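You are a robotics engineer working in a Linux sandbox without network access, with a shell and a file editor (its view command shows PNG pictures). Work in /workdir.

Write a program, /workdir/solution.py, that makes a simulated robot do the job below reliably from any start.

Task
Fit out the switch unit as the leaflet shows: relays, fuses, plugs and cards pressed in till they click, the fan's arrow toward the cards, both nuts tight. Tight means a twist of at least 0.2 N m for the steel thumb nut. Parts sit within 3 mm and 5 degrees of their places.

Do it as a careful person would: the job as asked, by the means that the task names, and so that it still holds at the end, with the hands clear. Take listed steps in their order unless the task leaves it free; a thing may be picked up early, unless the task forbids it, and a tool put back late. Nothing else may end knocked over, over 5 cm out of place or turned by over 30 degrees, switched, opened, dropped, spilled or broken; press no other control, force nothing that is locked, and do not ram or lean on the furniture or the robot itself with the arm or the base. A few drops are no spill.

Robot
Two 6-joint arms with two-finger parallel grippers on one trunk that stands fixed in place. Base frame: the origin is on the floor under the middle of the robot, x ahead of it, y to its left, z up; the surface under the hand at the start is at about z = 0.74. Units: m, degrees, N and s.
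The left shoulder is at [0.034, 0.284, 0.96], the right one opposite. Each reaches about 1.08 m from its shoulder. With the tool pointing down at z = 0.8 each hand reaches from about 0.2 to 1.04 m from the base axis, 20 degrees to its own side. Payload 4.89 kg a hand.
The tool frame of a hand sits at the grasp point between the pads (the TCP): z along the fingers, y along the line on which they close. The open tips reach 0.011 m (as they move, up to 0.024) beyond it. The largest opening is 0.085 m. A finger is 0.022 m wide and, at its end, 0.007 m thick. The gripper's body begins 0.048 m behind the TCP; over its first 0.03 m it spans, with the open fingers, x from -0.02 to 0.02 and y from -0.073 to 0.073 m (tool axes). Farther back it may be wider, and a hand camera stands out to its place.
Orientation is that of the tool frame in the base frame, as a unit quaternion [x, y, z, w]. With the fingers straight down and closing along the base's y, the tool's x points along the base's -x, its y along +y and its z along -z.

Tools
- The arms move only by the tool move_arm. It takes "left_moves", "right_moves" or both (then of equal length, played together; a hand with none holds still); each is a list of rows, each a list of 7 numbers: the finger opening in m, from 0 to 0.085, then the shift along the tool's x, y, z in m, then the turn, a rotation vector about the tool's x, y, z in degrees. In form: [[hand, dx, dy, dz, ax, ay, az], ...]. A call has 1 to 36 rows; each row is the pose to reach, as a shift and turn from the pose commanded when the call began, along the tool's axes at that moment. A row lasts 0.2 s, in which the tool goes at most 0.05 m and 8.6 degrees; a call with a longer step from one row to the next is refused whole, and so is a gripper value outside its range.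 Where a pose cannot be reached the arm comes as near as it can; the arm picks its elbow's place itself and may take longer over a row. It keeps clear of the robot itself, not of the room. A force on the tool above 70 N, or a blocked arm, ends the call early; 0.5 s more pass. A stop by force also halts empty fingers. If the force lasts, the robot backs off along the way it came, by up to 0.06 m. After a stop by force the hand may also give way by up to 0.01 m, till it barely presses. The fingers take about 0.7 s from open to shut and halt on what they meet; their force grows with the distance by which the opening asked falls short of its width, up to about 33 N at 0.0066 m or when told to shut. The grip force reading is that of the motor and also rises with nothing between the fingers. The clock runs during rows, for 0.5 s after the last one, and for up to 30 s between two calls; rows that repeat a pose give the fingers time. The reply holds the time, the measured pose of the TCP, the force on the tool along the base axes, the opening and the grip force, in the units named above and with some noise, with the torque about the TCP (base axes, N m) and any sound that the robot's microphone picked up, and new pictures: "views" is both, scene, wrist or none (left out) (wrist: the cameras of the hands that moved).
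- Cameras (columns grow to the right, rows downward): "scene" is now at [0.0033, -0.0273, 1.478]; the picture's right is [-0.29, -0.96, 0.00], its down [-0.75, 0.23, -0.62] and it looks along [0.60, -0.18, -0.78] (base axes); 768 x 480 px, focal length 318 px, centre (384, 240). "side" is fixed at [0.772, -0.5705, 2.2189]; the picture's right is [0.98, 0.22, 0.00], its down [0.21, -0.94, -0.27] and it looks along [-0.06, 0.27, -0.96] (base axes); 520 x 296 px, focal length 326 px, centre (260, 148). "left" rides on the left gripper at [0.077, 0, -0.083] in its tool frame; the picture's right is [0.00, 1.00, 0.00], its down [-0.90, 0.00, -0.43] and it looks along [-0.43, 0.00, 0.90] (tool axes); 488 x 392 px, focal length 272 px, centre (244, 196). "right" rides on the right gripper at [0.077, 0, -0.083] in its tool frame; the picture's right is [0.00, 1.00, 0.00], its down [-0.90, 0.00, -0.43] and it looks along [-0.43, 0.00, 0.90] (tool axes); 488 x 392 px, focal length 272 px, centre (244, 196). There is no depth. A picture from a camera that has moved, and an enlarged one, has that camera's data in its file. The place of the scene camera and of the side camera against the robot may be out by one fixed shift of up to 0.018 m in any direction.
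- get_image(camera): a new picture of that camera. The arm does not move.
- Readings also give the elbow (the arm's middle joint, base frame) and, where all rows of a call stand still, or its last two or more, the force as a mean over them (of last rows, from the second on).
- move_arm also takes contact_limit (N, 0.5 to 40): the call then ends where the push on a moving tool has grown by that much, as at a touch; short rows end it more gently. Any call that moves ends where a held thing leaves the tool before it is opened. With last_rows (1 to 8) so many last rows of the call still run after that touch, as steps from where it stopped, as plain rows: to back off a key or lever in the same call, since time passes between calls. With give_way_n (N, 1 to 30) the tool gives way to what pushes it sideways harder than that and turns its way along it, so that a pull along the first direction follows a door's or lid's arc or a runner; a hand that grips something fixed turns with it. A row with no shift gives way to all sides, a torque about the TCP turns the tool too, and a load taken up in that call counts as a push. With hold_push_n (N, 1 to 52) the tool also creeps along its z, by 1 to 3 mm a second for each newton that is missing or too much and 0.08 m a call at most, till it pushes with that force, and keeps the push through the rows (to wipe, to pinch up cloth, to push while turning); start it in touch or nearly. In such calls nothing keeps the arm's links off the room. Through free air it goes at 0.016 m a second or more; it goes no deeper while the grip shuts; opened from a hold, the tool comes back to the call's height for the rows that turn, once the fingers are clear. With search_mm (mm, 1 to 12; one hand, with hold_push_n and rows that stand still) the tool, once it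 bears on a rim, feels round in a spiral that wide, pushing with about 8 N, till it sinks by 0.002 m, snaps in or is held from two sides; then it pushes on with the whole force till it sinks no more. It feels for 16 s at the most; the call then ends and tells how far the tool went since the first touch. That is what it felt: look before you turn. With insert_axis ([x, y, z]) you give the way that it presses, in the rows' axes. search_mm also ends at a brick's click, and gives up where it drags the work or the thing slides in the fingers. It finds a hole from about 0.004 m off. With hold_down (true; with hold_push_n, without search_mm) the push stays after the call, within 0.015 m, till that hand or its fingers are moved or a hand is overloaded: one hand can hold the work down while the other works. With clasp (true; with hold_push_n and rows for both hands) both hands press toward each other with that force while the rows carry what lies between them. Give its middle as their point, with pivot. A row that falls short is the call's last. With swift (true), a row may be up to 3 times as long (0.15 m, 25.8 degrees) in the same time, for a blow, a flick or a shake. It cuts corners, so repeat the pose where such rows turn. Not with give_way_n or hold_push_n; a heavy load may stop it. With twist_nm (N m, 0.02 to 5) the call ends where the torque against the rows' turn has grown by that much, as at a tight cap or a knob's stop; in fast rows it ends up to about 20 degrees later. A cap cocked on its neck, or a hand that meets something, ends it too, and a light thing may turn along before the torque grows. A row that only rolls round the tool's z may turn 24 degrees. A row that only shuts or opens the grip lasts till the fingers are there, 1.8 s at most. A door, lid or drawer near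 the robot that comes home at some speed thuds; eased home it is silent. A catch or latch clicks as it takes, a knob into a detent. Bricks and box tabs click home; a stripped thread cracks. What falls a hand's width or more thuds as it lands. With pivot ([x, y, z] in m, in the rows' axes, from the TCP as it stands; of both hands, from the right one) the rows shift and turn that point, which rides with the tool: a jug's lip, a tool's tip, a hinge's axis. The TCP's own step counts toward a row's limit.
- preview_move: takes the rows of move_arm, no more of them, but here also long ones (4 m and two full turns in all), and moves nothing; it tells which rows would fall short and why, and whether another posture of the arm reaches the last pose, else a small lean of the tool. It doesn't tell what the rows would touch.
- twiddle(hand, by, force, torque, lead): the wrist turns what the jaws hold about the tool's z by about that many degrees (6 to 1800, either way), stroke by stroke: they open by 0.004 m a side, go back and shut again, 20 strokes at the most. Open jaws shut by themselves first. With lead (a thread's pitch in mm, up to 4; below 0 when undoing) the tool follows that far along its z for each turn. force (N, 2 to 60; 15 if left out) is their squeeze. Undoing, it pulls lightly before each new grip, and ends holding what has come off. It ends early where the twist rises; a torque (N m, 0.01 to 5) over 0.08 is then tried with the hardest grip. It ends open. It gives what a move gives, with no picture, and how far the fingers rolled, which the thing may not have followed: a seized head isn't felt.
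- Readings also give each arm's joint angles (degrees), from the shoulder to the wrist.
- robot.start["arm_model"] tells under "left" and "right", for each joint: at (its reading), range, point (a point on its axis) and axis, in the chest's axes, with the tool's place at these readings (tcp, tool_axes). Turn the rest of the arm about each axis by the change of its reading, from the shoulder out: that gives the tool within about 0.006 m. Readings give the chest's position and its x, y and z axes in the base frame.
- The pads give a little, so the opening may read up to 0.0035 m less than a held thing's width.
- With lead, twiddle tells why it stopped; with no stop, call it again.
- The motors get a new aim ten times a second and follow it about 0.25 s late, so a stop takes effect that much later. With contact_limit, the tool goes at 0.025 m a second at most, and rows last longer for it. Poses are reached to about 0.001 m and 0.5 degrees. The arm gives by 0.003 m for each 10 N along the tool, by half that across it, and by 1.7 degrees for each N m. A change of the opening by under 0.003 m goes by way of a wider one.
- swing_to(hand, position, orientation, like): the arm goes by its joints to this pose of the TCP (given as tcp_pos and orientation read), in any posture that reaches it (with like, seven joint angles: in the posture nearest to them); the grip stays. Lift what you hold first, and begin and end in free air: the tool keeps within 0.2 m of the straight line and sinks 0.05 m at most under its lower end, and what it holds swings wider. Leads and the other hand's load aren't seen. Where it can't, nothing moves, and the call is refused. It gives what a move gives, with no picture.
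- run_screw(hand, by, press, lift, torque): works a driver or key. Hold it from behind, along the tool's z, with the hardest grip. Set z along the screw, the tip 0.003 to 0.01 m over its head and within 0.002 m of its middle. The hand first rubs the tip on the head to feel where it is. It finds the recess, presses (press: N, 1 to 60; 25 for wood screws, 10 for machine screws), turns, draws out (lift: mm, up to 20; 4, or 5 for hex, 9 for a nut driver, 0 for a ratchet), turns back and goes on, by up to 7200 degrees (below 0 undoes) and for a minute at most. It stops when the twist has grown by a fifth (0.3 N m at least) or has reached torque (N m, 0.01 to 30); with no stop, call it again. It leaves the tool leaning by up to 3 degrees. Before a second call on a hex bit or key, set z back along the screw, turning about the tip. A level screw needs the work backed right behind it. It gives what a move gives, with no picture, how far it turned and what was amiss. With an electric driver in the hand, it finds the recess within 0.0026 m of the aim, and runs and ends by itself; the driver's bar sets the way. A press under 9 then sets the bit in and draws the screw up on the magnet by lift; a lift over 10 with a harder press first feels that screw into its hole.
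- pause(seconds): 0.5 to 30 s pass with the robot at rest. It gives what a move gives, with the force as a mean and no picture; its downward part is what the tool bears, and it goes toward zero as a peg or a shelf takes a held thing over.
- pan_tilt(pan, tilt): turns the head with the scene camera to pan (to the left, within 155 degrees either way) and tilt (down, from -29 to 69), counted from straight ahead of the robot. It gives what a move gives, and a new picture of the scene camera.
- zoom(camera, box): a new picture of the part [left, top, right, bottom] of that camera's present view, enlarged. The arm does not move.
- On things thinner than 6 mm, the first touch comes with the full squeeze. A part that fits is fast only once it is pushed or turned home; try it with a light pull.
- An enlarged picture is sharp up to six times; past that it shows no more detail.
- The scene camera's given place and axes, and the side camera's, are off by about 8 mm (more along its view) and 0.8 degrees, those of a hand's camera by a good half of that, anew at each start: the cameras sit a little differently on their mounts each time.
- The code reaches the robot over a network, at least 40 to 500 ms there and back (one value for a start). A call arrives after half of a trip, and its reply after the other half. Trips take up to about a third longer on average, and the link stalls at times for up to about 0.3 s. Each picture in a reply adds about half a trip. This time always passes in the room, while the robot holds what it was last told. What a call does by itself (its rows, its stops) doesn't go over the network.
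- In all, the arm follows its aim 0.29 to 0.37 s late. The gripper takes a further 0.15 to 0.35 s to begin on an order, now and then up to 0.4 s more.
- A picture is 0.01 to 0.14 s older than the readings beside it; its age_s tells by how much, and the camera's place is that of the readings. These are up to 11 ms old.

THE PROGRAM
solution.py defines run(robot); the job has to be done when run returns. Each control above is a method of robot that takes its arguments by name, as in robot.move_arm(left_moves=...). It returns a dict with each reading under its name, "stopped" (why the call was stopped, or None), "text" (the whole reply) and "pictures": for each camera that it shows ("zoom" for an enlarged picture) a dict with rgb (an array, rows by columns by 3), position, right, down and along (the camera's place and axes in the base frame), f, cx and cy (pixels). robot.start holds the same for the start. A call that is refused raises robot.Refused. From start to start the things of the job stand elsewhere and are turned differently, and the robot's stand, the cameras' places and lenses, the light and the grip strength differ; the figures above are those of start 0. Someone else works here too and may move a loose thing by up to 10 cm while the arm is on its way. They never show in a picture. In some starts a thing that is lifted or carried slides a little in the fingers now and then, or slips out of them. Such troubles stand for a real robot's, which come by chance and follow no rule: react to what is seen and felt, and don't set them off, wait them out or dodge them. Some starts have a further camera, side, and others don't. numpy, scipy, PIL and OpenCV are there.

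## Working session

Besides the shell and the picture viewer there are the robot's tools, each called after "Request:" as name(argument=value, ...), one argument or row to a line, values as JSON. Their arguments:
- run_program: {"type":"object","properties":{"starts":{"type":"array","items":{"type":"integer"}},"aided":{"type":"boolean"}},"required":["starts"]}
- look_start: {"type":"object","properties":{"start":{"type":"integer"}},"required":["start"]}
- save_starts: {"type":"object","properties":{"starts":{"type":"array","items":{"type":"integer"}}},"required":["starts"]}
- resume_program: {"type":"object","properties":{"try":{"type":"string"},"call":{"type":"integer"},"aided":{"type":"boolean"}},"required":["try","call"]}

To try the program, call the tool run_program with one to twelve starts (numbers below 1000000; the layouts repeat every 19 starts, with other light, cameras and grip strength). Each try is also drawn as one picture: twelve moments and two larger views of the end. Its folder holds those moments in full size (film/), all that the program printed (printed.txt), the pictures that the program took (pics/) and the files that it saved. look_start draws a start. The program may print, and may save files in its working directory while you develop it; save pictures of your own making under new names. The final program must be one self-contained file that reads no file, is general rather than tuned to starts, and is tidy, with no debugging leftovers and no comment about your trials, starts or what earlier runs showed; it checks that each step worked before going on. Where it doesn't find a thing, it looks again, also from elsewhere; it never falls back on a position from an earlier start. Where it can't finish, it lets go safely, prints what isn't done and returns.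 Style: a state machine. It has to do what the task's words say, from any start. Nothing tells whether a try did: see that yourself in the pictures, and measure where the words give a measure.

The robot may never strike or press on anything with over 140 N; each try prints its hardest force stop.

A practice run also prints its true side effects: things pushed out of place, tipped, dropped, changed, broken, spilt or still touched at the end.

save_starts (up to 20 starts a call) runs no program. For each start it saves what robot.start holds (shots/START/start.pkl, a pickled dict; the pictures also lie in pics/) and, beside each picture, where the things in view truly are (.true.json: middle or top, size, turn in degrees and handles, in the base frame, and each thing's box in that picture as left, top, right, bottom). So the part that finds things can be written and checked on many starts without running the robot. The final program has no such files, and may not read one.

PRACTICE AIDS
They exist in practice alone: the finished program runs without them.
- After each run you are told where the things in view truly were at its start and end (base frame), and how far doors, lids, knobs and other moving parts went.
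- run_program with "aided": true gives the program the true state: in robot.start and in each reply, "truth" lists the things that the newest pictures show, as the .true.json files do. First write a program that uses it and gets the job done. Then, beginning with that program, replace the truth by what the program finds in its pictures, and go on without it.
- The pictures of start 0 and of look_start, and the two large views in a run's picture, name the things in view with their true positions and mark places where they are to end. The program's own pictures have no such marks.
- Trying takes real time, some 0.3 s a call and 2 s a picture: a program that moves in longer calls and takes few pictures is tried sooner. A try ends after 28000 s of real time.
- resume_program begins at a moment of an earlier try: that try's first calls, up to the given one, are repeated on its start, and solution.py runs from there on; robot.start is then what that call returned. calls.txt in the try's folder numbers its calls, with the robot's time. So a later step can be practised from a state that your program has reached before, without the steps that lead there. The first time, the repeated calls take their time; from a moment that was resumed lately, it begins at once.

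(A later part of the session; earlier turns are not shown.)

Request:
run_program(
  starts=[7,8,13,1],
  aided=true,
)

```text
start 7: the program ran to its end; ended at 378 s after 191 calls; force stops 0; side effects: none; picture: runs/023_start7/film.png
truly, at the start (base frame, m): black fan cassette middle [0.461, -0.505, 0.77], turned 57.0 degrees; grey air filter middle [0.698, -0.417, 0.774], turned -101.0 degrees; blue retaining bar middle [0.613, -0.424, 0.745], turned -84.0 degrees; orange relay middle [0.707, 0.408, 0.763], turned -1.0 degrees; blue relay middle [0.364, 0.171, 0.763], turned -80.0 degrees; orange relay middle [0.854, 0.276, 0.763], turned 163.0 degrees; blue relay middle [0.542, -0.048, 0.763], turned 72.0 degrees; orange blade fuse middle [0.449, 0.102, 0.744], turned -51.0 degrees; red blade fuse middle [0.442, 0.277, 0.744], turned 119.0 degrees; yellow blade fuse middle [0.816, 0.1, 0.744], turned -123.0 degrees; blue blade fuse middle [0.477, -0.029, 0.744], turned -102.0 degrees; long link plug middle [0.802, 0.217, 0.758], turned -66.0 degrees; short link plug middle [0.628, 0.145, 0.758], turned -44.0 degrees; medium link plug middle [0.789, 0.267, 0.758], turned 76.0 degrees; red plug-in card middle [0.712, -0.344, 0.789], turned -101.0 degrees; white plug-in card middle [0.705, -0.381, 0.789], turned -101.0 degrees
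truly, at the end (base frame, m): black fan cassette middle [0.461, -0.505, 0.77], turned 57.0 degrees; grey air filter middle [0.698, -0.417, 0.774], turned -101.0 degrees; blue retaining bar middle [0.613, -0.424, 0.745], turned -84.0 degrees; orange relay middle [0.707, 0.408, 0.763], turned -1.0 degrees; blue relay middle [0.364, 0.171, 0.763], turned -80.0 degrees; orange relay middle [0.854, 0.276, 0.763], turned 163.0 degrees; blue relay middle [0.542, -0.048, 0.763], turned 72.0 degrees; orange blade fuse middle [0.449, 0.102, 0.744], turned -51.0 degrees; red blade fuse middle [0.442, 0.277, 0.744], turned 119.0 degrees; yellow blade fuse middle [0.816, 0.1, 0.744], turned -123.0 degrees; blue blade fuse middle [0.477, -0.029, 0.744], turned -102.0 degrees; long link plug middle [0.802, 0.217, 0.758], turned -66.0 degrees; short link plug middle [0.628, 0.145, 0.758], turned -44.0 degrees; medium link plug middle [0.789, 0.267, 0.758], turned 76.0 degrees; red plug-in card middle [0.712, -0.344, 0.789], turned -101.0 degrees; white plug-in card middle [0.705, -0.381, 0.789], turned -101.0 degrees
left nut: slipped
right nut: slipped
the unit is fitted out

start 8: the program ran to its end; ended at 451 s after 256 calls; force stops 0; side effects: none; picture: runs/023_start8/film.png
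truly, at the start (base frame, m): black fan cassette middle [0.517, -0.059, 0.77], turned 178.0 degrees; grey air filter middle [0.776, -0.45, 0.774], turned -69.0 degrees; blue retaining bar middle [0.801, -0.515, 0.745], turned -177.0 degrees; orange relay middle [0.664, 0.144, 0.754], turned -92.0 degrees; blue relay middle [0.822, 0.141, 0.763], turned -97.0 degrees; orange relay middle [0.467, 0.068, 0.763], turned 154.0 degrees; blue relay middle [0.948, 0.127, 0.763], turned -113.0 degrees; orange blade fuse middle [0.601, 0.144, 0.744], turned 176.0 degrees; red blade fuse middle [0.46, 0.012, 0.744], turned 35.0 degrees; yellow blade fuse middle [0.511, 0.411, 0.744], turned -45.0 degrees; blue blade fuse middle [0.596, 0.333, 0.744], turned 176.0 degrees; long link plug middle [0.562, 0.03, 0.758], turned 116.0 degrees; short link plug middle [0.852, 0.392, 0.758], turned 48.0 degrees; medium link plug middle [0.422, 0.189, 0.758], turned -95.0 degrees; red plug-in card middle [0.75, -0.382, 0.789], turned -69.0 degrees; white plug-in card middle [0.763, -0.416, 0.789], turned -69.0 degrees
truly, at the end (base frame, m): black fan cassette middle [0.517, -0.059, 0.77], turned 178.0 degrees; grey air filter middle [0.776, -0.45, 0.774], turned -69.0 degrees; blue retaining bar middle [0.801, -0.515, 0.745], turned -177.0 degrees; orange relay middle [0.664, 0.144, 0.754], turned -92.0 degrees; blue relay middle [0.822, 0.141, 0.763], turned -97.0 degrees; orange relay middle [0.467, 0.068, 0.763], turned 154.0 degrees; blue relay middle [0.948, 0.127, 0.763], turned -113.0 degrees; orange blade fuse middle [0.601, 0.144, 0.744], turned 176.0 degrees; red blade fuse middle [0.46, 0.012, 0.744], turned 35.0 degrees; yellow blade fuse middle [0.511, 0.411, 0.744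], turned -45.0 degrees; blue blade fuse middle [0.596, 0.333, 0.744], turned 176.0 degrees; long link plug middle [0.562, 0.03, 0.758], turned 116.0 degrees; short link plug middle [0.852, 0.392, 0.758], turned 48.0 degrees; medium link plug middle [0.422, 0.189, 0.758], turned -95.0 degrees; red plug-in card middle [0.75, -0.382, 0.789], turned -69.0 degrees; white plug-in card middle [0.763, -0.416, 0.789], turned -69.0 degrees
left nut: slipped
left nut: the nut has slipped out
left nut: the nut has slipped out
right nut: slipped
the unit is fitted out

start 13: the program ran to its end; ended at 460 s after 231 calls; force stops 0; side effects: none; picture: runs/023_start13/film.png
truly, at the start (base frame, m): black fan cassette middle [0.864, -0.381, 0.77], turned -152.0 degrees; grey air filter middle [0.69, -0.417, 0.774], turned -110.0 degrees; blue retaining bar middle [0.417, -0.249, 0.745], turned 104.0 degrees; orange relay middle [0.867, 0.168, 0.763], turned 40.0 degrees; blue relay middle [0.876, 0.231, 0.763], turned 12.0 degrees; orange relay middle [0.524, 0.29, 0.763], turned -125.0 degrees; blue relay middle [0.899, 0.412, 0.763], turned -6.0 degrees; orange blade fuse middle [0.956, 0.175, 0.744], turned -145.0 degrees; red blade fuse middle [0.601, 0.399, 0.744], turned -83.0 degrees; yellow blade fuse middle [0.823, -0.05, 0.744], turned 179.0 degrees; blue blade fuse middle [0.519, 0.093, 0.744], turned -30.0 degrees; long link plug middle [0.507, 0.403, 0.758], turned 125.0 degrees; short link plug middle [0.591, 0.141, 0.758], turned 37.0 degrees; medium link plug middle [0.682, 0.224, 0.747], turned 135.0 degrees; red plug-in card middle [0.715, -0.348, 0.789], turned -110.0 degrees; white plug-in card middle [0.703, -0.383, 0.789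], turned -110.0 degrees
truly, at the end (base frame, m): black fan cassette middle [0.864, -0.381, 0.77], turned -152.0 degrees; grey air filter middle [0.69, -0.417, 0.774], turned -110.0 degrees; blue retaining bar middle [0.417, -0.249, 0.745], turned 104.0 degrees; orange relay middle [0.867, 0.168, 0.763], turned 40.0 degrees; blue relay middle [0.876, 0.231, 0.763], turned 12.0 degrees; orange relay middle [0.524, 0.29, 0.763], turned -125.0 degrees; blue relay middle [0.899, 0.412, 0.763], turned -6.0 degrees; orange blade fuse middle [0.956, 0.175, 0.744], turned -145.0 degrees; red blade fuse middle [0.601, 0.399, 0.744], turned -83.0 degrees; yellow blade fuse middle [0.823, -0.05, 0.744], turned 179.0 degrees; blue blade fuse middle [0.519, 0.093, 0.744], turned -30.0 degrees; long link plug middle [0.507, 0.403, 0.758], turned 125.0 degrees; short link plug middle [0.591, 0.141, 0.758], turned 37.0 degrees; medium link plug middle [0.682, 0.224, 0.747], turned 135.0 degrees; red plug-in card middle [0.715, -0.348, 0.789], turned -110.0 degrees; white plug-in card middle [0.703, -0.383, 0.789], turned -110.0 degrees
left nut: slipped
left nut: the nut has slipped out
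right nut: slipped
right nut: the nut has slipped out
the unit is fitted out

start 1: the program ran to its end; ended at 339 s after 209 calls; force stops 0; side effects: none; picture: runs/023_start1/film.png
truly, at the start (base frame, m): black fan cassette middle [0.465, 0.067, 0.77], turned -35.0 degrees; grey air filter middle [0.75, -0.194, 0.774], turned -93.0 degrees; blue retaining bar middle [0.637, -0.077, 0.745], turned -93.0 degrees; orange relay middle [0.436, 0.484, 0.763], turned -141.0 degrees; blue relay middle [0.879, 0.556, 0.763], turned 27.0 degrees; orange relay middle [0.535, 0.57, 0.763], turned -81.0 degrees; blue relay middle [0.559, 0.203, 0.763], turned 47.0 degrees; orange blade fuse middle [0.54, 0.649, 0.744], turned 74.0 degrees; red blade fuse middle [0.829, 0.367, 0.744], turned 153.0 degrees; yellow blade fuse middle [0.572, 0.344, 0.744], turned 63.0 degrees; blue blade fuse middle [0.705, 0.689, 0.744], turned 4.0 degrees; long link plug middle [0.788, 0.457, 0.758], turned 131.0 degrees; short link plug middle [0.873, 0.509, 0.758], turned 153.0 degrees; medium link plug middle [0.577, 0.464, 0.758], turned 101.0 degrees; red plug-in card middle [0.754, -0.121, 0.789], turned -93.0 degrees; white plug-in card middle [0.752, -0.158, 0.789], turned -93.0 degrees
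truly, at the end (base frame, m): black fan cassette middle [0.465, 0.067, 0.77], turned -35.0 degrees; grey air filter middle [0.75, -0.194, 0.774], turned -93.0 degrees; blue retaining bar middle [0.637, -0.077, 0.745], turned -93.0 degrees; orange relay middle [0.436, 0.484, 0.763], turned -141.0 degrees; blue relay middle [0.879, 0.556, 0.763], turned 27.0 degrees; orange relay middle [0.535, 0.57, 0.763], turned -81.0 degrees; blue relay middle [0.559, 0.203, 0.763], turned 47.0 degrees; orange blade fuse middle [0.54, 0.649, 0.744], turned 74.0 degrees; yellow blade fuse middle [0.572, 0.344, 0.744], turned 63.0 degrees; blue blade fuse middle [0.705, 0.689, 0.744], turned 4.0 degrees; long link plug middle [0.788, 0.457, 0.758], turned 131.0 degrees; short link plug middle [0.873, 0.509, 0.758], turned 153.0 degrees; medium link plug middle [0.577, 0.464, 0.758], turned 101.0 degrees; red plug-in card middle [0.754, -0.121, 0.789], turned -93.0 degrees; white plug-in card middle [0.752, -0.158, 0.789], turned -93.0 degrees; yellow plug-in card middle [0.758, -0.047, 0.789], turned -93.0 degrees
left nut: slipped
right nut: slipped
right nut: the nut has slipped out
the unit is fitted out
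```

```bash
cd /workdir; for s in 8 13 1; do echo == $s; grep -B7 -A4 "slipped out" runs/023_start$s/log.txt | grep -v "found\|shown" | cut -c1-150; done
```

```text
== 8
[88]   gripped w 26.9 F[0.6, 0.5, 0.7] held-plan [-0.1 0.0 0.8]
[90]   measure q0.62 [ 0.2 -0.0 0.2][ 0.0 -0.2 -0.0] now 
[94] INSPECT left nut nut t=186.2 cpu=43 mem=329
[98]   seen nut p1.45 q0.43 off 0 at [ 21.0 -336.9  10.6] 
[98]   plan nut 0.7 left lean 0 w 26+16 skew 0 
[101]   hover q0.60 p0.77 d[-0.5 0.1 -0.0]
[105]   gripped w 26.3 F[0.8, 0.0, -0.1] held-plan [0.0 0.0 1.0]
[106] SETBACK the nut has slipped out
[106] RECOVER left nut nut t=208.4 cpu=45 mem=329
[107]   ! move_arm stopped in row 2 (left hand): the held thing left the tool; the commanded pose is now the measured one
[108] SEARCH left nut nut t=210.8 cpu=45 mem=329
--
[122]   gripped w 26.5 F[-0.4, -0.2, 1.3] held-plan [-0.0 0.0 -0.5]
[124]   measure q0.63 [-0.1 -0.0 -0.0][-0.0 -0.7 -0.0] now 
[128] INSPECT left nut nut t=240.7 cpu=48 mem=329
[132]   seen nut p0.66 q0.57 off 0 at [ 137.5 -240.9  12.7] 
[132]   plan nut 5.5 right lean 60 w 26+16 skew 0 REGRIP
[135]   hover q0.52 p1.06 d[-0.2 0.1 -0.0]
[138]   gripped w 26.1 F[-0.2, -1.3, 0.8] held-plan [ 0.0 -0.0 -0.6]
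[139] SETBACK the nut has slipped out
[139] RECOVER left nut nut t=262.6 cpu=49 mem=329
[140]   ! move_arm stopped in row 2 (right hand): the held thing left the tool; the commanded pose is now the measured one
[141] INSPECT left nut nut t=265.0 cpu=49 mem=329
[145]   seen nut p1.11 q0.61 off 0 at [ 35.4 -372.1  5.6] 
== 13
[89] INSPECT left nut nut t=190.1 cpu=42 mem=321
[93]   seen nut p1.15 q0.55 off 0 at [ 20.3 -249.9  10.6] 
[93]   plan nut 0.6 left lean 0 w 26+16 skew 0 
[96]   hover q0.62 p0.74 d[ 0.4 -0.2 -0.0]
[100]   gripped w 26.6 F[-0.3, -0.4, -0.2] held-plan [-0.3 0.0 -0.9]
[102]   measure q0.62 [-0.3 -0.0 0.1][ 0.0 0.3 -0.0] now 
[103]   ! move_arm heard: thud; stopped in row 8 (left hand): the held thing left the tool; the commanded pose is now the measured one
[103] SETBACK the nut has slipped out
[103] RECOVER left nut nut t=217.6 cpu=45 mem=321
[105] SEARCH left nut nut t=220.6 cpu=45 mem=321
--
[185] INSPECT right nut nut t=375.4 cpu=54 mem=321
[189]   seen nut p0.62 q0.45 off 0 at [ -38.8 -208.2  12.7] 
[189]   plan nut 5.6 right lean 45 w 26+16 skew 0 REGRIP
[191]   hover q0.42 p0.44 d[-0.7 -0.1 -0.0]
[195]   gripped w 27.3 F[-0.6, 0.8, 0.5] held-plan [-1.5 -0.0 -2.1]
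[197]   measure q0.42 [1.0 0.2 0.4][ 0.2 0.1 -0.2] now 
[198]   ! move_arm heard: thud; stopped in row 20 (right hand): the held thing left the tool; the commanded pose is now the measured one
[198] SETBACK the nut has slipped out
[198] RECOVER right nut nut t=400.3 cpu=56 mem=321
[200] SEARCH right nut nut t=403.3 cpu=56 mem=321
== 1
[159] INSPECT right nut nut t=263.2 cpu=51 mem=320
[163]   seen nut p1.37 q0.53 off 0 at [ 110.2 -339.9  10.6] 
[163]   plan nut 0.4 left lean 0 w 26+16 skew 0 
[165]   hover q0.57 p0.96 d[-0.0 -0.1 -0.0]
[169]   gripped w 26.6 F[-0.6, 0.2, 0.6] held-plan [-0.8 0.0 -0.4]
[171]   measure q0.61 [ 0.0 -0.1 0.1][-0.0 0.1 -0.0] now 
[172]   ! move_arm heard: thud; stopped in row 17 (left hand): the held thing left the tool; the commanded pose is now the measured one
[172] SETBACK the nut has slipped out
[172] RECOVER right nut nut t=283.2 cpu=53 mem=320
[174] SEARCH right nut nut t=285.7 cpu=53 mem=320
```

```bash
cd /workdir && cp -r src tmp/src_023 && ls src dev && wc -l src/* && cat build.sh && ls runs | tail -8
```

```text
dev:
drop.py
drop2.py
dry.py
e1.py
e2.py
e3.py
e4.py
e5.py
e6.py
e7.py
e8.py
lib0.py
log.py
rec.py
s1.py
s2.py
skip.py
skip2.py
skip3.py
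start4.py

src:
a_geometry.py
b_models.py
c_vision.py
d_arm.py
e_world.py
f_pilot.py
g_calibration.py
h_finder.py
i_scout.py
j_planner.py
k_hands.py
l_job.py
   262 src/a_geometry.py
   146 src/b_models.py
   268 src/c_vision.py
   219 src/d_arm.py
    71 src/e_world.py
   101 src/f_pilot.py
    86 src/g_calibration.py
   438 src/h_finder.py
   124 src/i_scout.py
   231 src/j_planner.py
   228 src/k_hands.py
   217 src/l_job.py
  2391 total
#!/bin/bash
# dev: with logging; final: log lines stripped
cd /workdir
if [ "$1" = final ]; then cat src/[a-z]_*.py | grep -v '^\s*log(' > solution.py; else cat src/[a-z]_*.py dev/log.py > solution.py; fi
python3 -m pyflakes solution.py 2>/dev/null; python3 -m py_compile solution.py && wc -l solution.py
022_start13
022_start7
022_start8
022_start9
023_start1
023_start13
023_start7
023_start8
```

```bash
cd /workdir && cat src/l_job.py
```

```text
# ---------------------------------------------------------------- the job

MOST_SETBACKS = 10
MOST_ROUNDS = 3
# Besides setbacks, a picture that makes no sense can end a state with one of these errors.
TROUBLES = (Setback, ValueError, IndexError, cv2.error)
# Ever wider searches for a missing part: the camera's distance, and the radius round where it was last seen.
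SEARCHES = ((0.22, 0.15), (0.26, 0.35), (0.28, np.inf), (0.22, np.inf))


class Job:
    """The state machine. Each state is a method that returns the next state, or None at the end."""

    def __init__(self, robot):
        self.rig = Rig(robot)
        self.world = self.pilot = self.scout = self.planner = None
        self.place = self.piece = self.plan = self.hold = self.views = None
        self.setbacks, self.searches, self.rounds = collections.Counter(), 0, 0
        self.fast = self.checked = False

    def run(self):
        state = self.calibrate
        while state is not None:
            log("state", self, state)
            try:
                state = state()
            except TROUBLES as setback:
                print(f"{self.step}: {setback}")
                log("setback", setback)
                self.setbacks[self.step] += 1
                state = self.recover if self.setbacks[self.step] <= MOST_SETBACKS else self.finish

    @property
    def step(self):
        return self.place.name if self.place else "setting up"

    def undone(self):
        done = [piece.place.name for piece in self.world.parts if piece.place] if self.world else []
        return [place for place in LEAFLET_STEPS if place.name not in done]

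    # -- looking

    def calibrate(self):
        unit, head_view = spot_unit(self.rig)
        self.world = World(unit)
        locate_leaflet(self.world, head_view)
        self.pilot = Pilot(self.rig, self.world)
        self.scout, self.planner = Scout(self.pilot), Planner(self.pilot)
        self.views = calibrate(self.pilot)
        return self.survey

    def survey(self):
        self.scout.take_in(self.views + list(self.scout.sweep(0.28, self.views)))
        self.views = None
        log("surveyed", self)
        return self.select

    def select(self):
        """Take up the leaflet's next step, with the nearest piece of the right kind."""
        if not self.undone():
            return self.finish if self.checked else self.review
        if self.place is not self.undone()[0]:
            self.place, self.searches, self.planner.failures = self.undone()[0], 0, []
        pieces = [piece for piece in self.world.parts if piece.kind is self.place.kind and piece.place is None]
        seat = apply(self.world.unit @ self.place.seat, np.zeros(3))
        self.piece = min(pieces, key=lambda piece: length(piece.heart - seat) - piece.merit if piece.loose else 9)
        return self.inspect if self.piece.loose else self.search

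    def search(self):
        near = self.piece.last_seen
        if near is None:
            self.searches = max(self.searches, 2)
        if self.searches >= len(SEARCHES):
            self.searches = 0
            self.setbacks[self.step] += MOST_SETBACKS // 3
            raise Setback(f"the {self.piece.kind.name} is nowhere to be seen")
        if self.searches == 2:
            self.world.decoys.clear()
        distance, radius = SEARCHES[self.searches]
        self.searches += 1
        self.scout.refresh(distance, near, radius)
        if self.piece.missing and self.piece.kind in (*CARDS, FILTER) and self.world.rack.loose:
            self.scout.check_rack(self.piece)
        return self.select

    def inspect(self):
        self.views = self.scout.inspect(self.piece)
        return self.choose_grip if self.views else self.select

    # -- handling

    def choose_grip(self):
        for_place = self.piece.kind is self.place.kind
        self.plan = self.planner.plan_among(self.piece, self.place) if for_place else self.planner.plan(self.piece)
        log("plan", self)
        if self.plan.arm is None:
            raise Setback(f"no grip reaches the {self.piece.kind.name}")
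        if self.plan.piece is not self.piece:
            self.piece = self.plan.piece
            return self.inspect
        return self.grip

    def grip(self):
        self.hold = Hold(self.pilot, self.plan)
        self.planner.failures.append((self.plan.arm, self.plan.tool))
        self.hold.take(self.views)
        self.planner.failures.pop()
        self.searches = 0
        self.hold.measure()
        return self.insert if self.plan.rest is None else self.set_down

    def set_down(self):
        onward = self.place if self.piece.kind is self.place.kind else None
        self.hold.set_down(self.planner.free_spot(self.hold.plan, self.hold.held, onward))
        return self.select

    def insert(self):
        hold, place = self.hold, self.place
        seat, opening = self.planner.fitting(hold.plan, place, hold.held)
        if seat is None:
            raise Setback(f"the {place.kind.name} sits badly in the hand")
        hold.seat = seat
        for hold.trust in (1.0, 0.35, 0.35):
            if hold.start_nut(place, seat) if place.kind is NUT else hold.insert(place, seat):
                break
            hold.check(back_out(hold.arm, place.depth + 0.015 + seat[2, 3] - hold.pose[2, 3]))
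        else:
            raise Setback(f"the {place.kind.name} won't go in")
        hold.release(opening)
        return self.leave(seat)

    def leave(self, seat):
        """Draw back from the piece, taking it to be in its place until it is verified."""
        self.piece.pose, self.piece.place, self.piece.held = seat, self.place, False
        self.fast, self.rounds = self.hold.latched, 0
        back_out(self.hold.arm, 0.03 if self.place.kind is NUT else HOVER)
        return self.tighten if self.place.kind is NUT and self.hold.latched else self.verify

    def tighten(self):
        self.fast = tighten(self.pilot, self.hold.arm, self.piece.pose)
        back_out(self.hold.arm, HOVER)
        return self.verify

    def press(self):
        clicks = self.rig.clicks
        press(self.pilot, *self.planner.pressing(self.piece), 34 if self.piece.place.clicks else 12)
        self.fast = self.fast or self.rig.clicks > clicks
        return self.verify

    # -- checking

    def verify(self):
        """See that the piece sits in its place and is fast; press or tighten it if it isn't quite."""
        piece, loose_fit = self.piece, not (self.place.clicks or self.place.kind is NUT)
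        proud, tipped = self.scout.standing(piece)
        home = proud < (1 + 0.4 * self.rounds) * HOME and (tipped < (1 + 0.2 * self.rounds) * STRAIGHT or piece.kind is NUT)
        if home and (self.fast or loose_fit):
            return self.select
        if (self.fast or np.isfinite(proud)) and self.rounds < MOST_ROUNDS:
            self.rounds += 1
            return self.tighten if piece.kind is NUT else self.press
        if self.fast and self.place.clicks:
            print(f"{self.step}: it has clicked and goes no deeper, but couldn't be seen to be home")
            return self.select
        piece.place = None
        raise Setback(f"the {piece.kind.name} doesn't sit in its place")

    def review(self):
        """Look at every fitted part once more, and closely at any that seems to have left its place."""
        self.checked = True
        views = list(self.scout.sweep(0.22, near=self.world.unit[:3, 3], radius=0.19))
        for piece in self.world.parts:
            if not shown(self.world, piece, views) and np.isinf(self.scout.standing(piece)[0]):
                print(f"{piece.place.name}: the {piece.kind.name} has left its place")
                piece.lose(piece.heart)
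        return self.select

    # -- troubles and the end

    def recover(self):
        """Get the hand clear and empty, then carry on from what there is to see."""
        arm = self.pilot.active if self.pilot else None
        if arm is None or self.place is None:
            return self.calibrate if self.views is None or arm is None else self.survey
        if self.piece.held and self.hold.remains():
            back_out(arm, HOVER)
            return self.set_down
        if self.piece.held and self.hold.over_seat:
            return self.leave(self.hold.seat)
        if self.piece.held:
            self.piece.lose(arm.pose[:3, 3] * (1, 1, 0) + Z * self.world.level)
        elif arm.opening == 0 and arm.width > 2 * MM:
            arm.set_fingers(arm.width + 0.008)
        back_out(arm, HOVER)
        if self.piece.loose:
            self.scout.refresh(0.22, self.piece.heart, 0.13)
        return self.select

    def finish(self):
        """Let go of what is held, take the hands clear and tell what is left to do."""
        for step in (self.let_go, lambda: self.pilot and self.pilot.park()):
            try:
                step()
            except TROUBLES as setback:
                print(f"finishing: {setback}")
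        left = [place.name for place in self.undone()]
        print("not done: " + ", ".join(left) if left else "the unit is fitted out")

    def let_go(self):
        if self.piece and self.piece.held and self.hold.remains():
            self.set_down()


def run(robot):
    Job(robot).run()
```

```bash
cd /workdir && cat src/k_hands.py
```

```text
# ---------------------------------------------------------------- handling a part

NUT_TORQUE = 0.3
NUT_PITCH = 1.0
# Where to try a card at its guides, in mm across it and along it.
PECKS = ((0, 0), (0, -1.2), (0, 1.2), (0, 0), (0, -2.4), (0, 2.4), (2.2, 0), (-2.2, 0))


def back_out(arm, distance):
    """Draw the hand out from among things, as far as it can reach."""
    way = way_out(arm.pose)
    while distance > 0.02 and arm.reserve(pose(way * distance) @ arm.pose) < -0.008:
        distance -= 0.01
    return arm.move(pose(way * distance) @ arm.pose, step=0.02)


class Hold:
    """A piece on its way in one hand, following a plan. `held` is its pose in the tool frame, `grasped` the first such."""

    def __init__(self, pilot, plan):
        self.pilot, self.world, self.plan = pilot, pilot.world, plan
        self.arm, self.piece, self.kind, self.held = plan.arm, plan.piece, plan.piece.kind, plan.held
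        self.grasped, self.seat, self.trust, self.latched = None, None, 1.0, False

    @property
    def pose(self):
        return self.arm.pose @ self.held

    @property
    def firm(self):
        return -0.004 < self.arm.width - self.plan.width < 0.008

    @property
    def over_seat(self):
        return self.seat is not None and length((self.pose - self.seat)[:2, 3]) < 3 * MM

    def remains(self):
        """Is the piece still between the fingers, by whichever faces?"""
        if not self.firm:
            self.arm.set_fingers(0)
            self.plan = self.plan._replace(width=max(self.arm.width, 6 * MM))
        return self.firm

    def check(self, reply):
        if not self.firm or "left the tool" in str(reply["stopped"]):
            raise Setback(f"the {self.kind.name} has slipped out")

    def picture(self, T):
        return self.arm.picture(apply(T, self.kind.shape.middle), 2.2 * self.kind.shape.radius + 0.02)

    def take(self, views):
        """Make sure from above that the piece is still where the views showed it, then grip and lift it."""
        arm, piece, shape, tool = self.arm, self.piece, self.kind.shape, self.plan.tool
        self.pilot.travel(arm, pose(way_out(tool) * HOVER) @ tool, self.plan.opening)
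        view = self.picture(piece.pose)
        seen, quality = fit_pose(shape, [view], piece.pose, (3, 3, 0.01, 0.01, 0.01, 4), (0.004, 0.002, 1.2 * MM),
                                 self.world.things(piece))
        moved = length(apply(seen, shape.middle) - apply(piece.pose, shape.middle))
        purity = purity_at(self.kind, piece.pose, [Sight(view, self.world, piece)])
        log("hover", piece, seen, quality, purity)
        if moved > 3 * MM or quality + max(purity, -0.1) < 0.25:
            raise Setback(f"the {self.kind.name} is not where it was")
        better = sharpen(Match(self.kind, piece.pose), [*views, view], self.world, piece).pose
        tool = better @ inverse(piece.pose) @ tool
        arm.settle(pose(way_out(tool) * HOVER) @ tool, MM, 1)
        self.reach_down(tool)
        self.close()
        piece.pose, piece.held = None, True
        self.check(back_out(arm, HOVER))

    def reach_down(self, tool):
        """Bring the open fingers round the piece. Upright ones go right down to a thin piece's foot, not to ride over it."""
        arm, low = self.arm, headroom(tool, self.plan.width) - self.world.level
        target = shift(z=-low * (low < 4 * MM and lean(tool) < 25 and self.plan.rest is not None)) @ tool
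        if (arm.feel(pose(way_out(tool) * 0.012) @ tool, 4)["stopped"]
                or arm.feel(target, 3, 0.003)["stopped"] and arm.pose[2, 3] > tool[2, 3] + 2 * MM):
            raise Setback("the fingers have met something")
        miss = inverse(arm.pose) @ tool
        self.held = shift(miss[0, 3], 0, miss[2, 3]) @ turn(Y, rotation_vector(miss)[1]) @ self.held

    def close(self):
        """Shut the fingers, and tell from their opening which faces they hold."""
        self.arm.set_fingers(0)
        axis = np.abs(self.held[1, :3]).argmax()
        lo, hi = min((box for normal, *box in self.kind.faces if normal == axis),
                     key=lambda box: abs(box[1][axis] - box[0][axis] - self.arm.width))
        self.grasped = self.held = shift(y=-apply(self.held, (lo + hi) / 2)[1]) @ self.held
        self.plan = self.plan._replace(width=hi[axis] - lo[axis])
        log("gripped", self)
        if not self.firm:
            raise Setback(f"the fingers have missed the {self.kind.name}")

    def measure(self):
        """See how the piece lies between the pads."""
        view = self.picture(self.pose)
        held, quality = held_pose(self.kind, view, self.world, self.grasped, self.held, self.plan.width, self.trust)
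        log("measure", self, held, quality)
        if quality < 0.08:
            raise Setback(f"the {self.kind.name} can't be made out in the hand")
        self.held = held

    def carry(self, T):
        try:
            self.pilot.travel(self.arm, T @ inverse(self.held), load=(self.kind.shape, self.held))
        finally:
            self.check(self.arm.rig.reading)

    def line_up(self, T):
        """Bring the piece exactly to a pose in free air."""
        self.carry(shift(z=0.012) @ T)
        self.measure()
        self.check(self.arm.move(T @ inverse(self.held)))
        self.arm.settle(T @ inverse(self.held), 0.4 * MM, 3)

    def lower(self, T, limit, step):
        """Sink the piece straight to the height of a pose, or till it meets the limit (N). Returns the height left."""
        self.check(self.arm.feel(shift(z=T[2, 3] - self.pose[2, 3]) @ self.arm.pose, limit, step))
        return self.pose[2, 3] - T[2, 3]

    def peck(self, mouth):
        """Try a card lightly at its guides till it sinks in; a spiral search would swing it between the pads."""
        endwise = abs(self.held[1, 1]) > 0.7
        for x, y in PECKS:
            self.check(self.arm.move(mouth @ shift(x * MM, y * MM, 2.5 * MM) @ inverse(self.held)))
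            left = np.inf
            for limit in (4, 10, 10, 10) if endwise else (2, 4, 5, 5):
                before, left = left, self.lower(shift(z=-8 * MM) @ mouth, limit, 0.4 * MM)
                log("pecked", self, mouth)
                if left < 2 * MM:
                    return True
                if left > before - 0.5 * MM:
                    break
        return False

    def enter(self, place, seat):
        """Lower the piece into the mouth of its place, with a push or a search if it bears on the rim."""
        inside = 0.8 * place.depth if place.clicks else HOME
        left = self.lower(shift(z=-2 * MM) @ seat, 6, 0.003) - 2 * MM
        log("lowered", self, seat)
        if left > inside and place.clicks:
            left = self.lower(shift(z=-2 * MM) @ seat, 13, 1.2 * MM) - 2 * MM
            log("pushed", self, seat)
        for _ in range(0 if self.kind in CARDS else 2):
            if left > inside:
                self.check(self.arm.search(10, 3))
                log("searched", self, seat)
                left = self.lower(shift(z=-2 * MM) @ seat, 6, 0.003) - 2 * MM
        return left < max(inside, 4 * MM)

    def insert(self, place, seat):
        """Set the piece in its place and press it down. False if it stays out."""
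        clicks = self.arm.rig.clicks
        self.line_up(shift(z=place.depth + 5 * MM) @ seat)
        log("lined up", self, seat)
        if (self.kind in CARDS and not self.peck(shift(z=place.depth) @ seat)) or not self.enter(place, seat):
            return False
        self.lower(shift(z=-0.012) @ seat, 26 if place.clicks else 10, 1.2 * MM)
        log("pressed", self, seat)
        self.check(self.arm.relax())
        log("relaxed", self, seat)
        offset = self.pose[:3, 3] - seat[:3, 3]
        near = length(offset[:2]) < 3 * MM and -3 * MM < offset[2] < 6 * MM
        self.latched = self.arm.rig.clicks > clicks or (place.clicks and near and offset[2] < HOME and self.is_fast())
        return self.latched or near

    def is_fast(self):
        """Does the piece stay down under a light pull?"""
        arm, before = self.arm, self.arm.pose
        stopped = arm.feel(shift(z=4 * MM) @ before, 4, 0.7 * MM)["stopped"]
        log("pulled", self, before @ self.held)
        return bool(stopped) and self.firm and arm.pose[2, 3] < before[2, 3] + 2 * MM

    def start_nut(self, place, seat):
        """Set the nut on its stud and turn it till a light pull shows that the thread has caught."""
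        arm, stud = self.arm, shift(z=place.depth) @ seat
        tool = arm.with_roll(stud[:3, 3], -Z, 160.0)
        tool = pose(stud[:3, 3] - apply(tool, self.held[:3, 3])) @ tool
        self.line_up(shift(z=4 * MM) @ tool @ self.held)
        log("lined up", self, seat)
        self.lower(shift(z=-5 * MM) @ stud, 2, 1.5 * MM)
        log("lowered", self, seat)
        self.check(arm.play([arm.pose] * 5, hold_push_n=3))
        for _ in range(2):
            self.check(arm.spin(160, self.held[:3, 3], 3))
            log("spun", self, seat)
        self.check(arm.relax())
        self.latched = self.is_fast()
        return self.latched

    def set_down(self, spot):
        self.carry(shift(z=0.025) @ spot)
        self.lower(shift(z=-0.012) @ spot, 2.5, 0.003)
        self.release(self.plan.width + 0.014)
        back_out(self.arm, HOVER)

    def release(self, opening):
        self.piece.pose, self.piece.held = self.pose, False
        self.arm.set_fingers(opening)


def tighten(pilot, arm, seat):
    """Run down a nut that is on its thread, with the fingertips just over the bar. True once it takes the torque."""
    tool = arm.with_roll(seat[:3, 3] + Z * (5 * MM + tip_reach(0.026)), -Z, 0.0)
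    pilot.travel(arm, shift(z=0.03) @ tool, 0.04)
    for _ in range(8):
        tool = arm.with_roll(tool[:3, 3], -Z, arm.roll(arm.pose))
        if arm.feel(tool, 4)["stopped"]:
            return False
        arm.settle(tool)
        reply = arm.rig.call("twiddle", hand=arm.name, by=900, force=15, torque=NUT_TORQUE, lead=NUT_PITCH)
        arm.opening = arm.width
        log("twiddled", arm, reply)
        if reply["stopped"]:
            return "torque asked for" in reply["stopped"]
    return False


def press(pilot, arm, tool, force):
    """Press on a part with shut fingertips, which touch it at this pose of the tool."""
    pilot.travel(arm, shift(z=0.02) @ tool, 0.0)
    arm.settle(shift(z=0.02) @ tool)
    arm.feel(shift(z=-0.003) @ tool, 3, 0.003)
    log("touched", arm, tool)
    arm.feel(shift(z=-0.02) @ arm.pose, force, 1.2 * MM)
    log("tip pressed", arm, tool)
    back_out(arm, 0.04)
```

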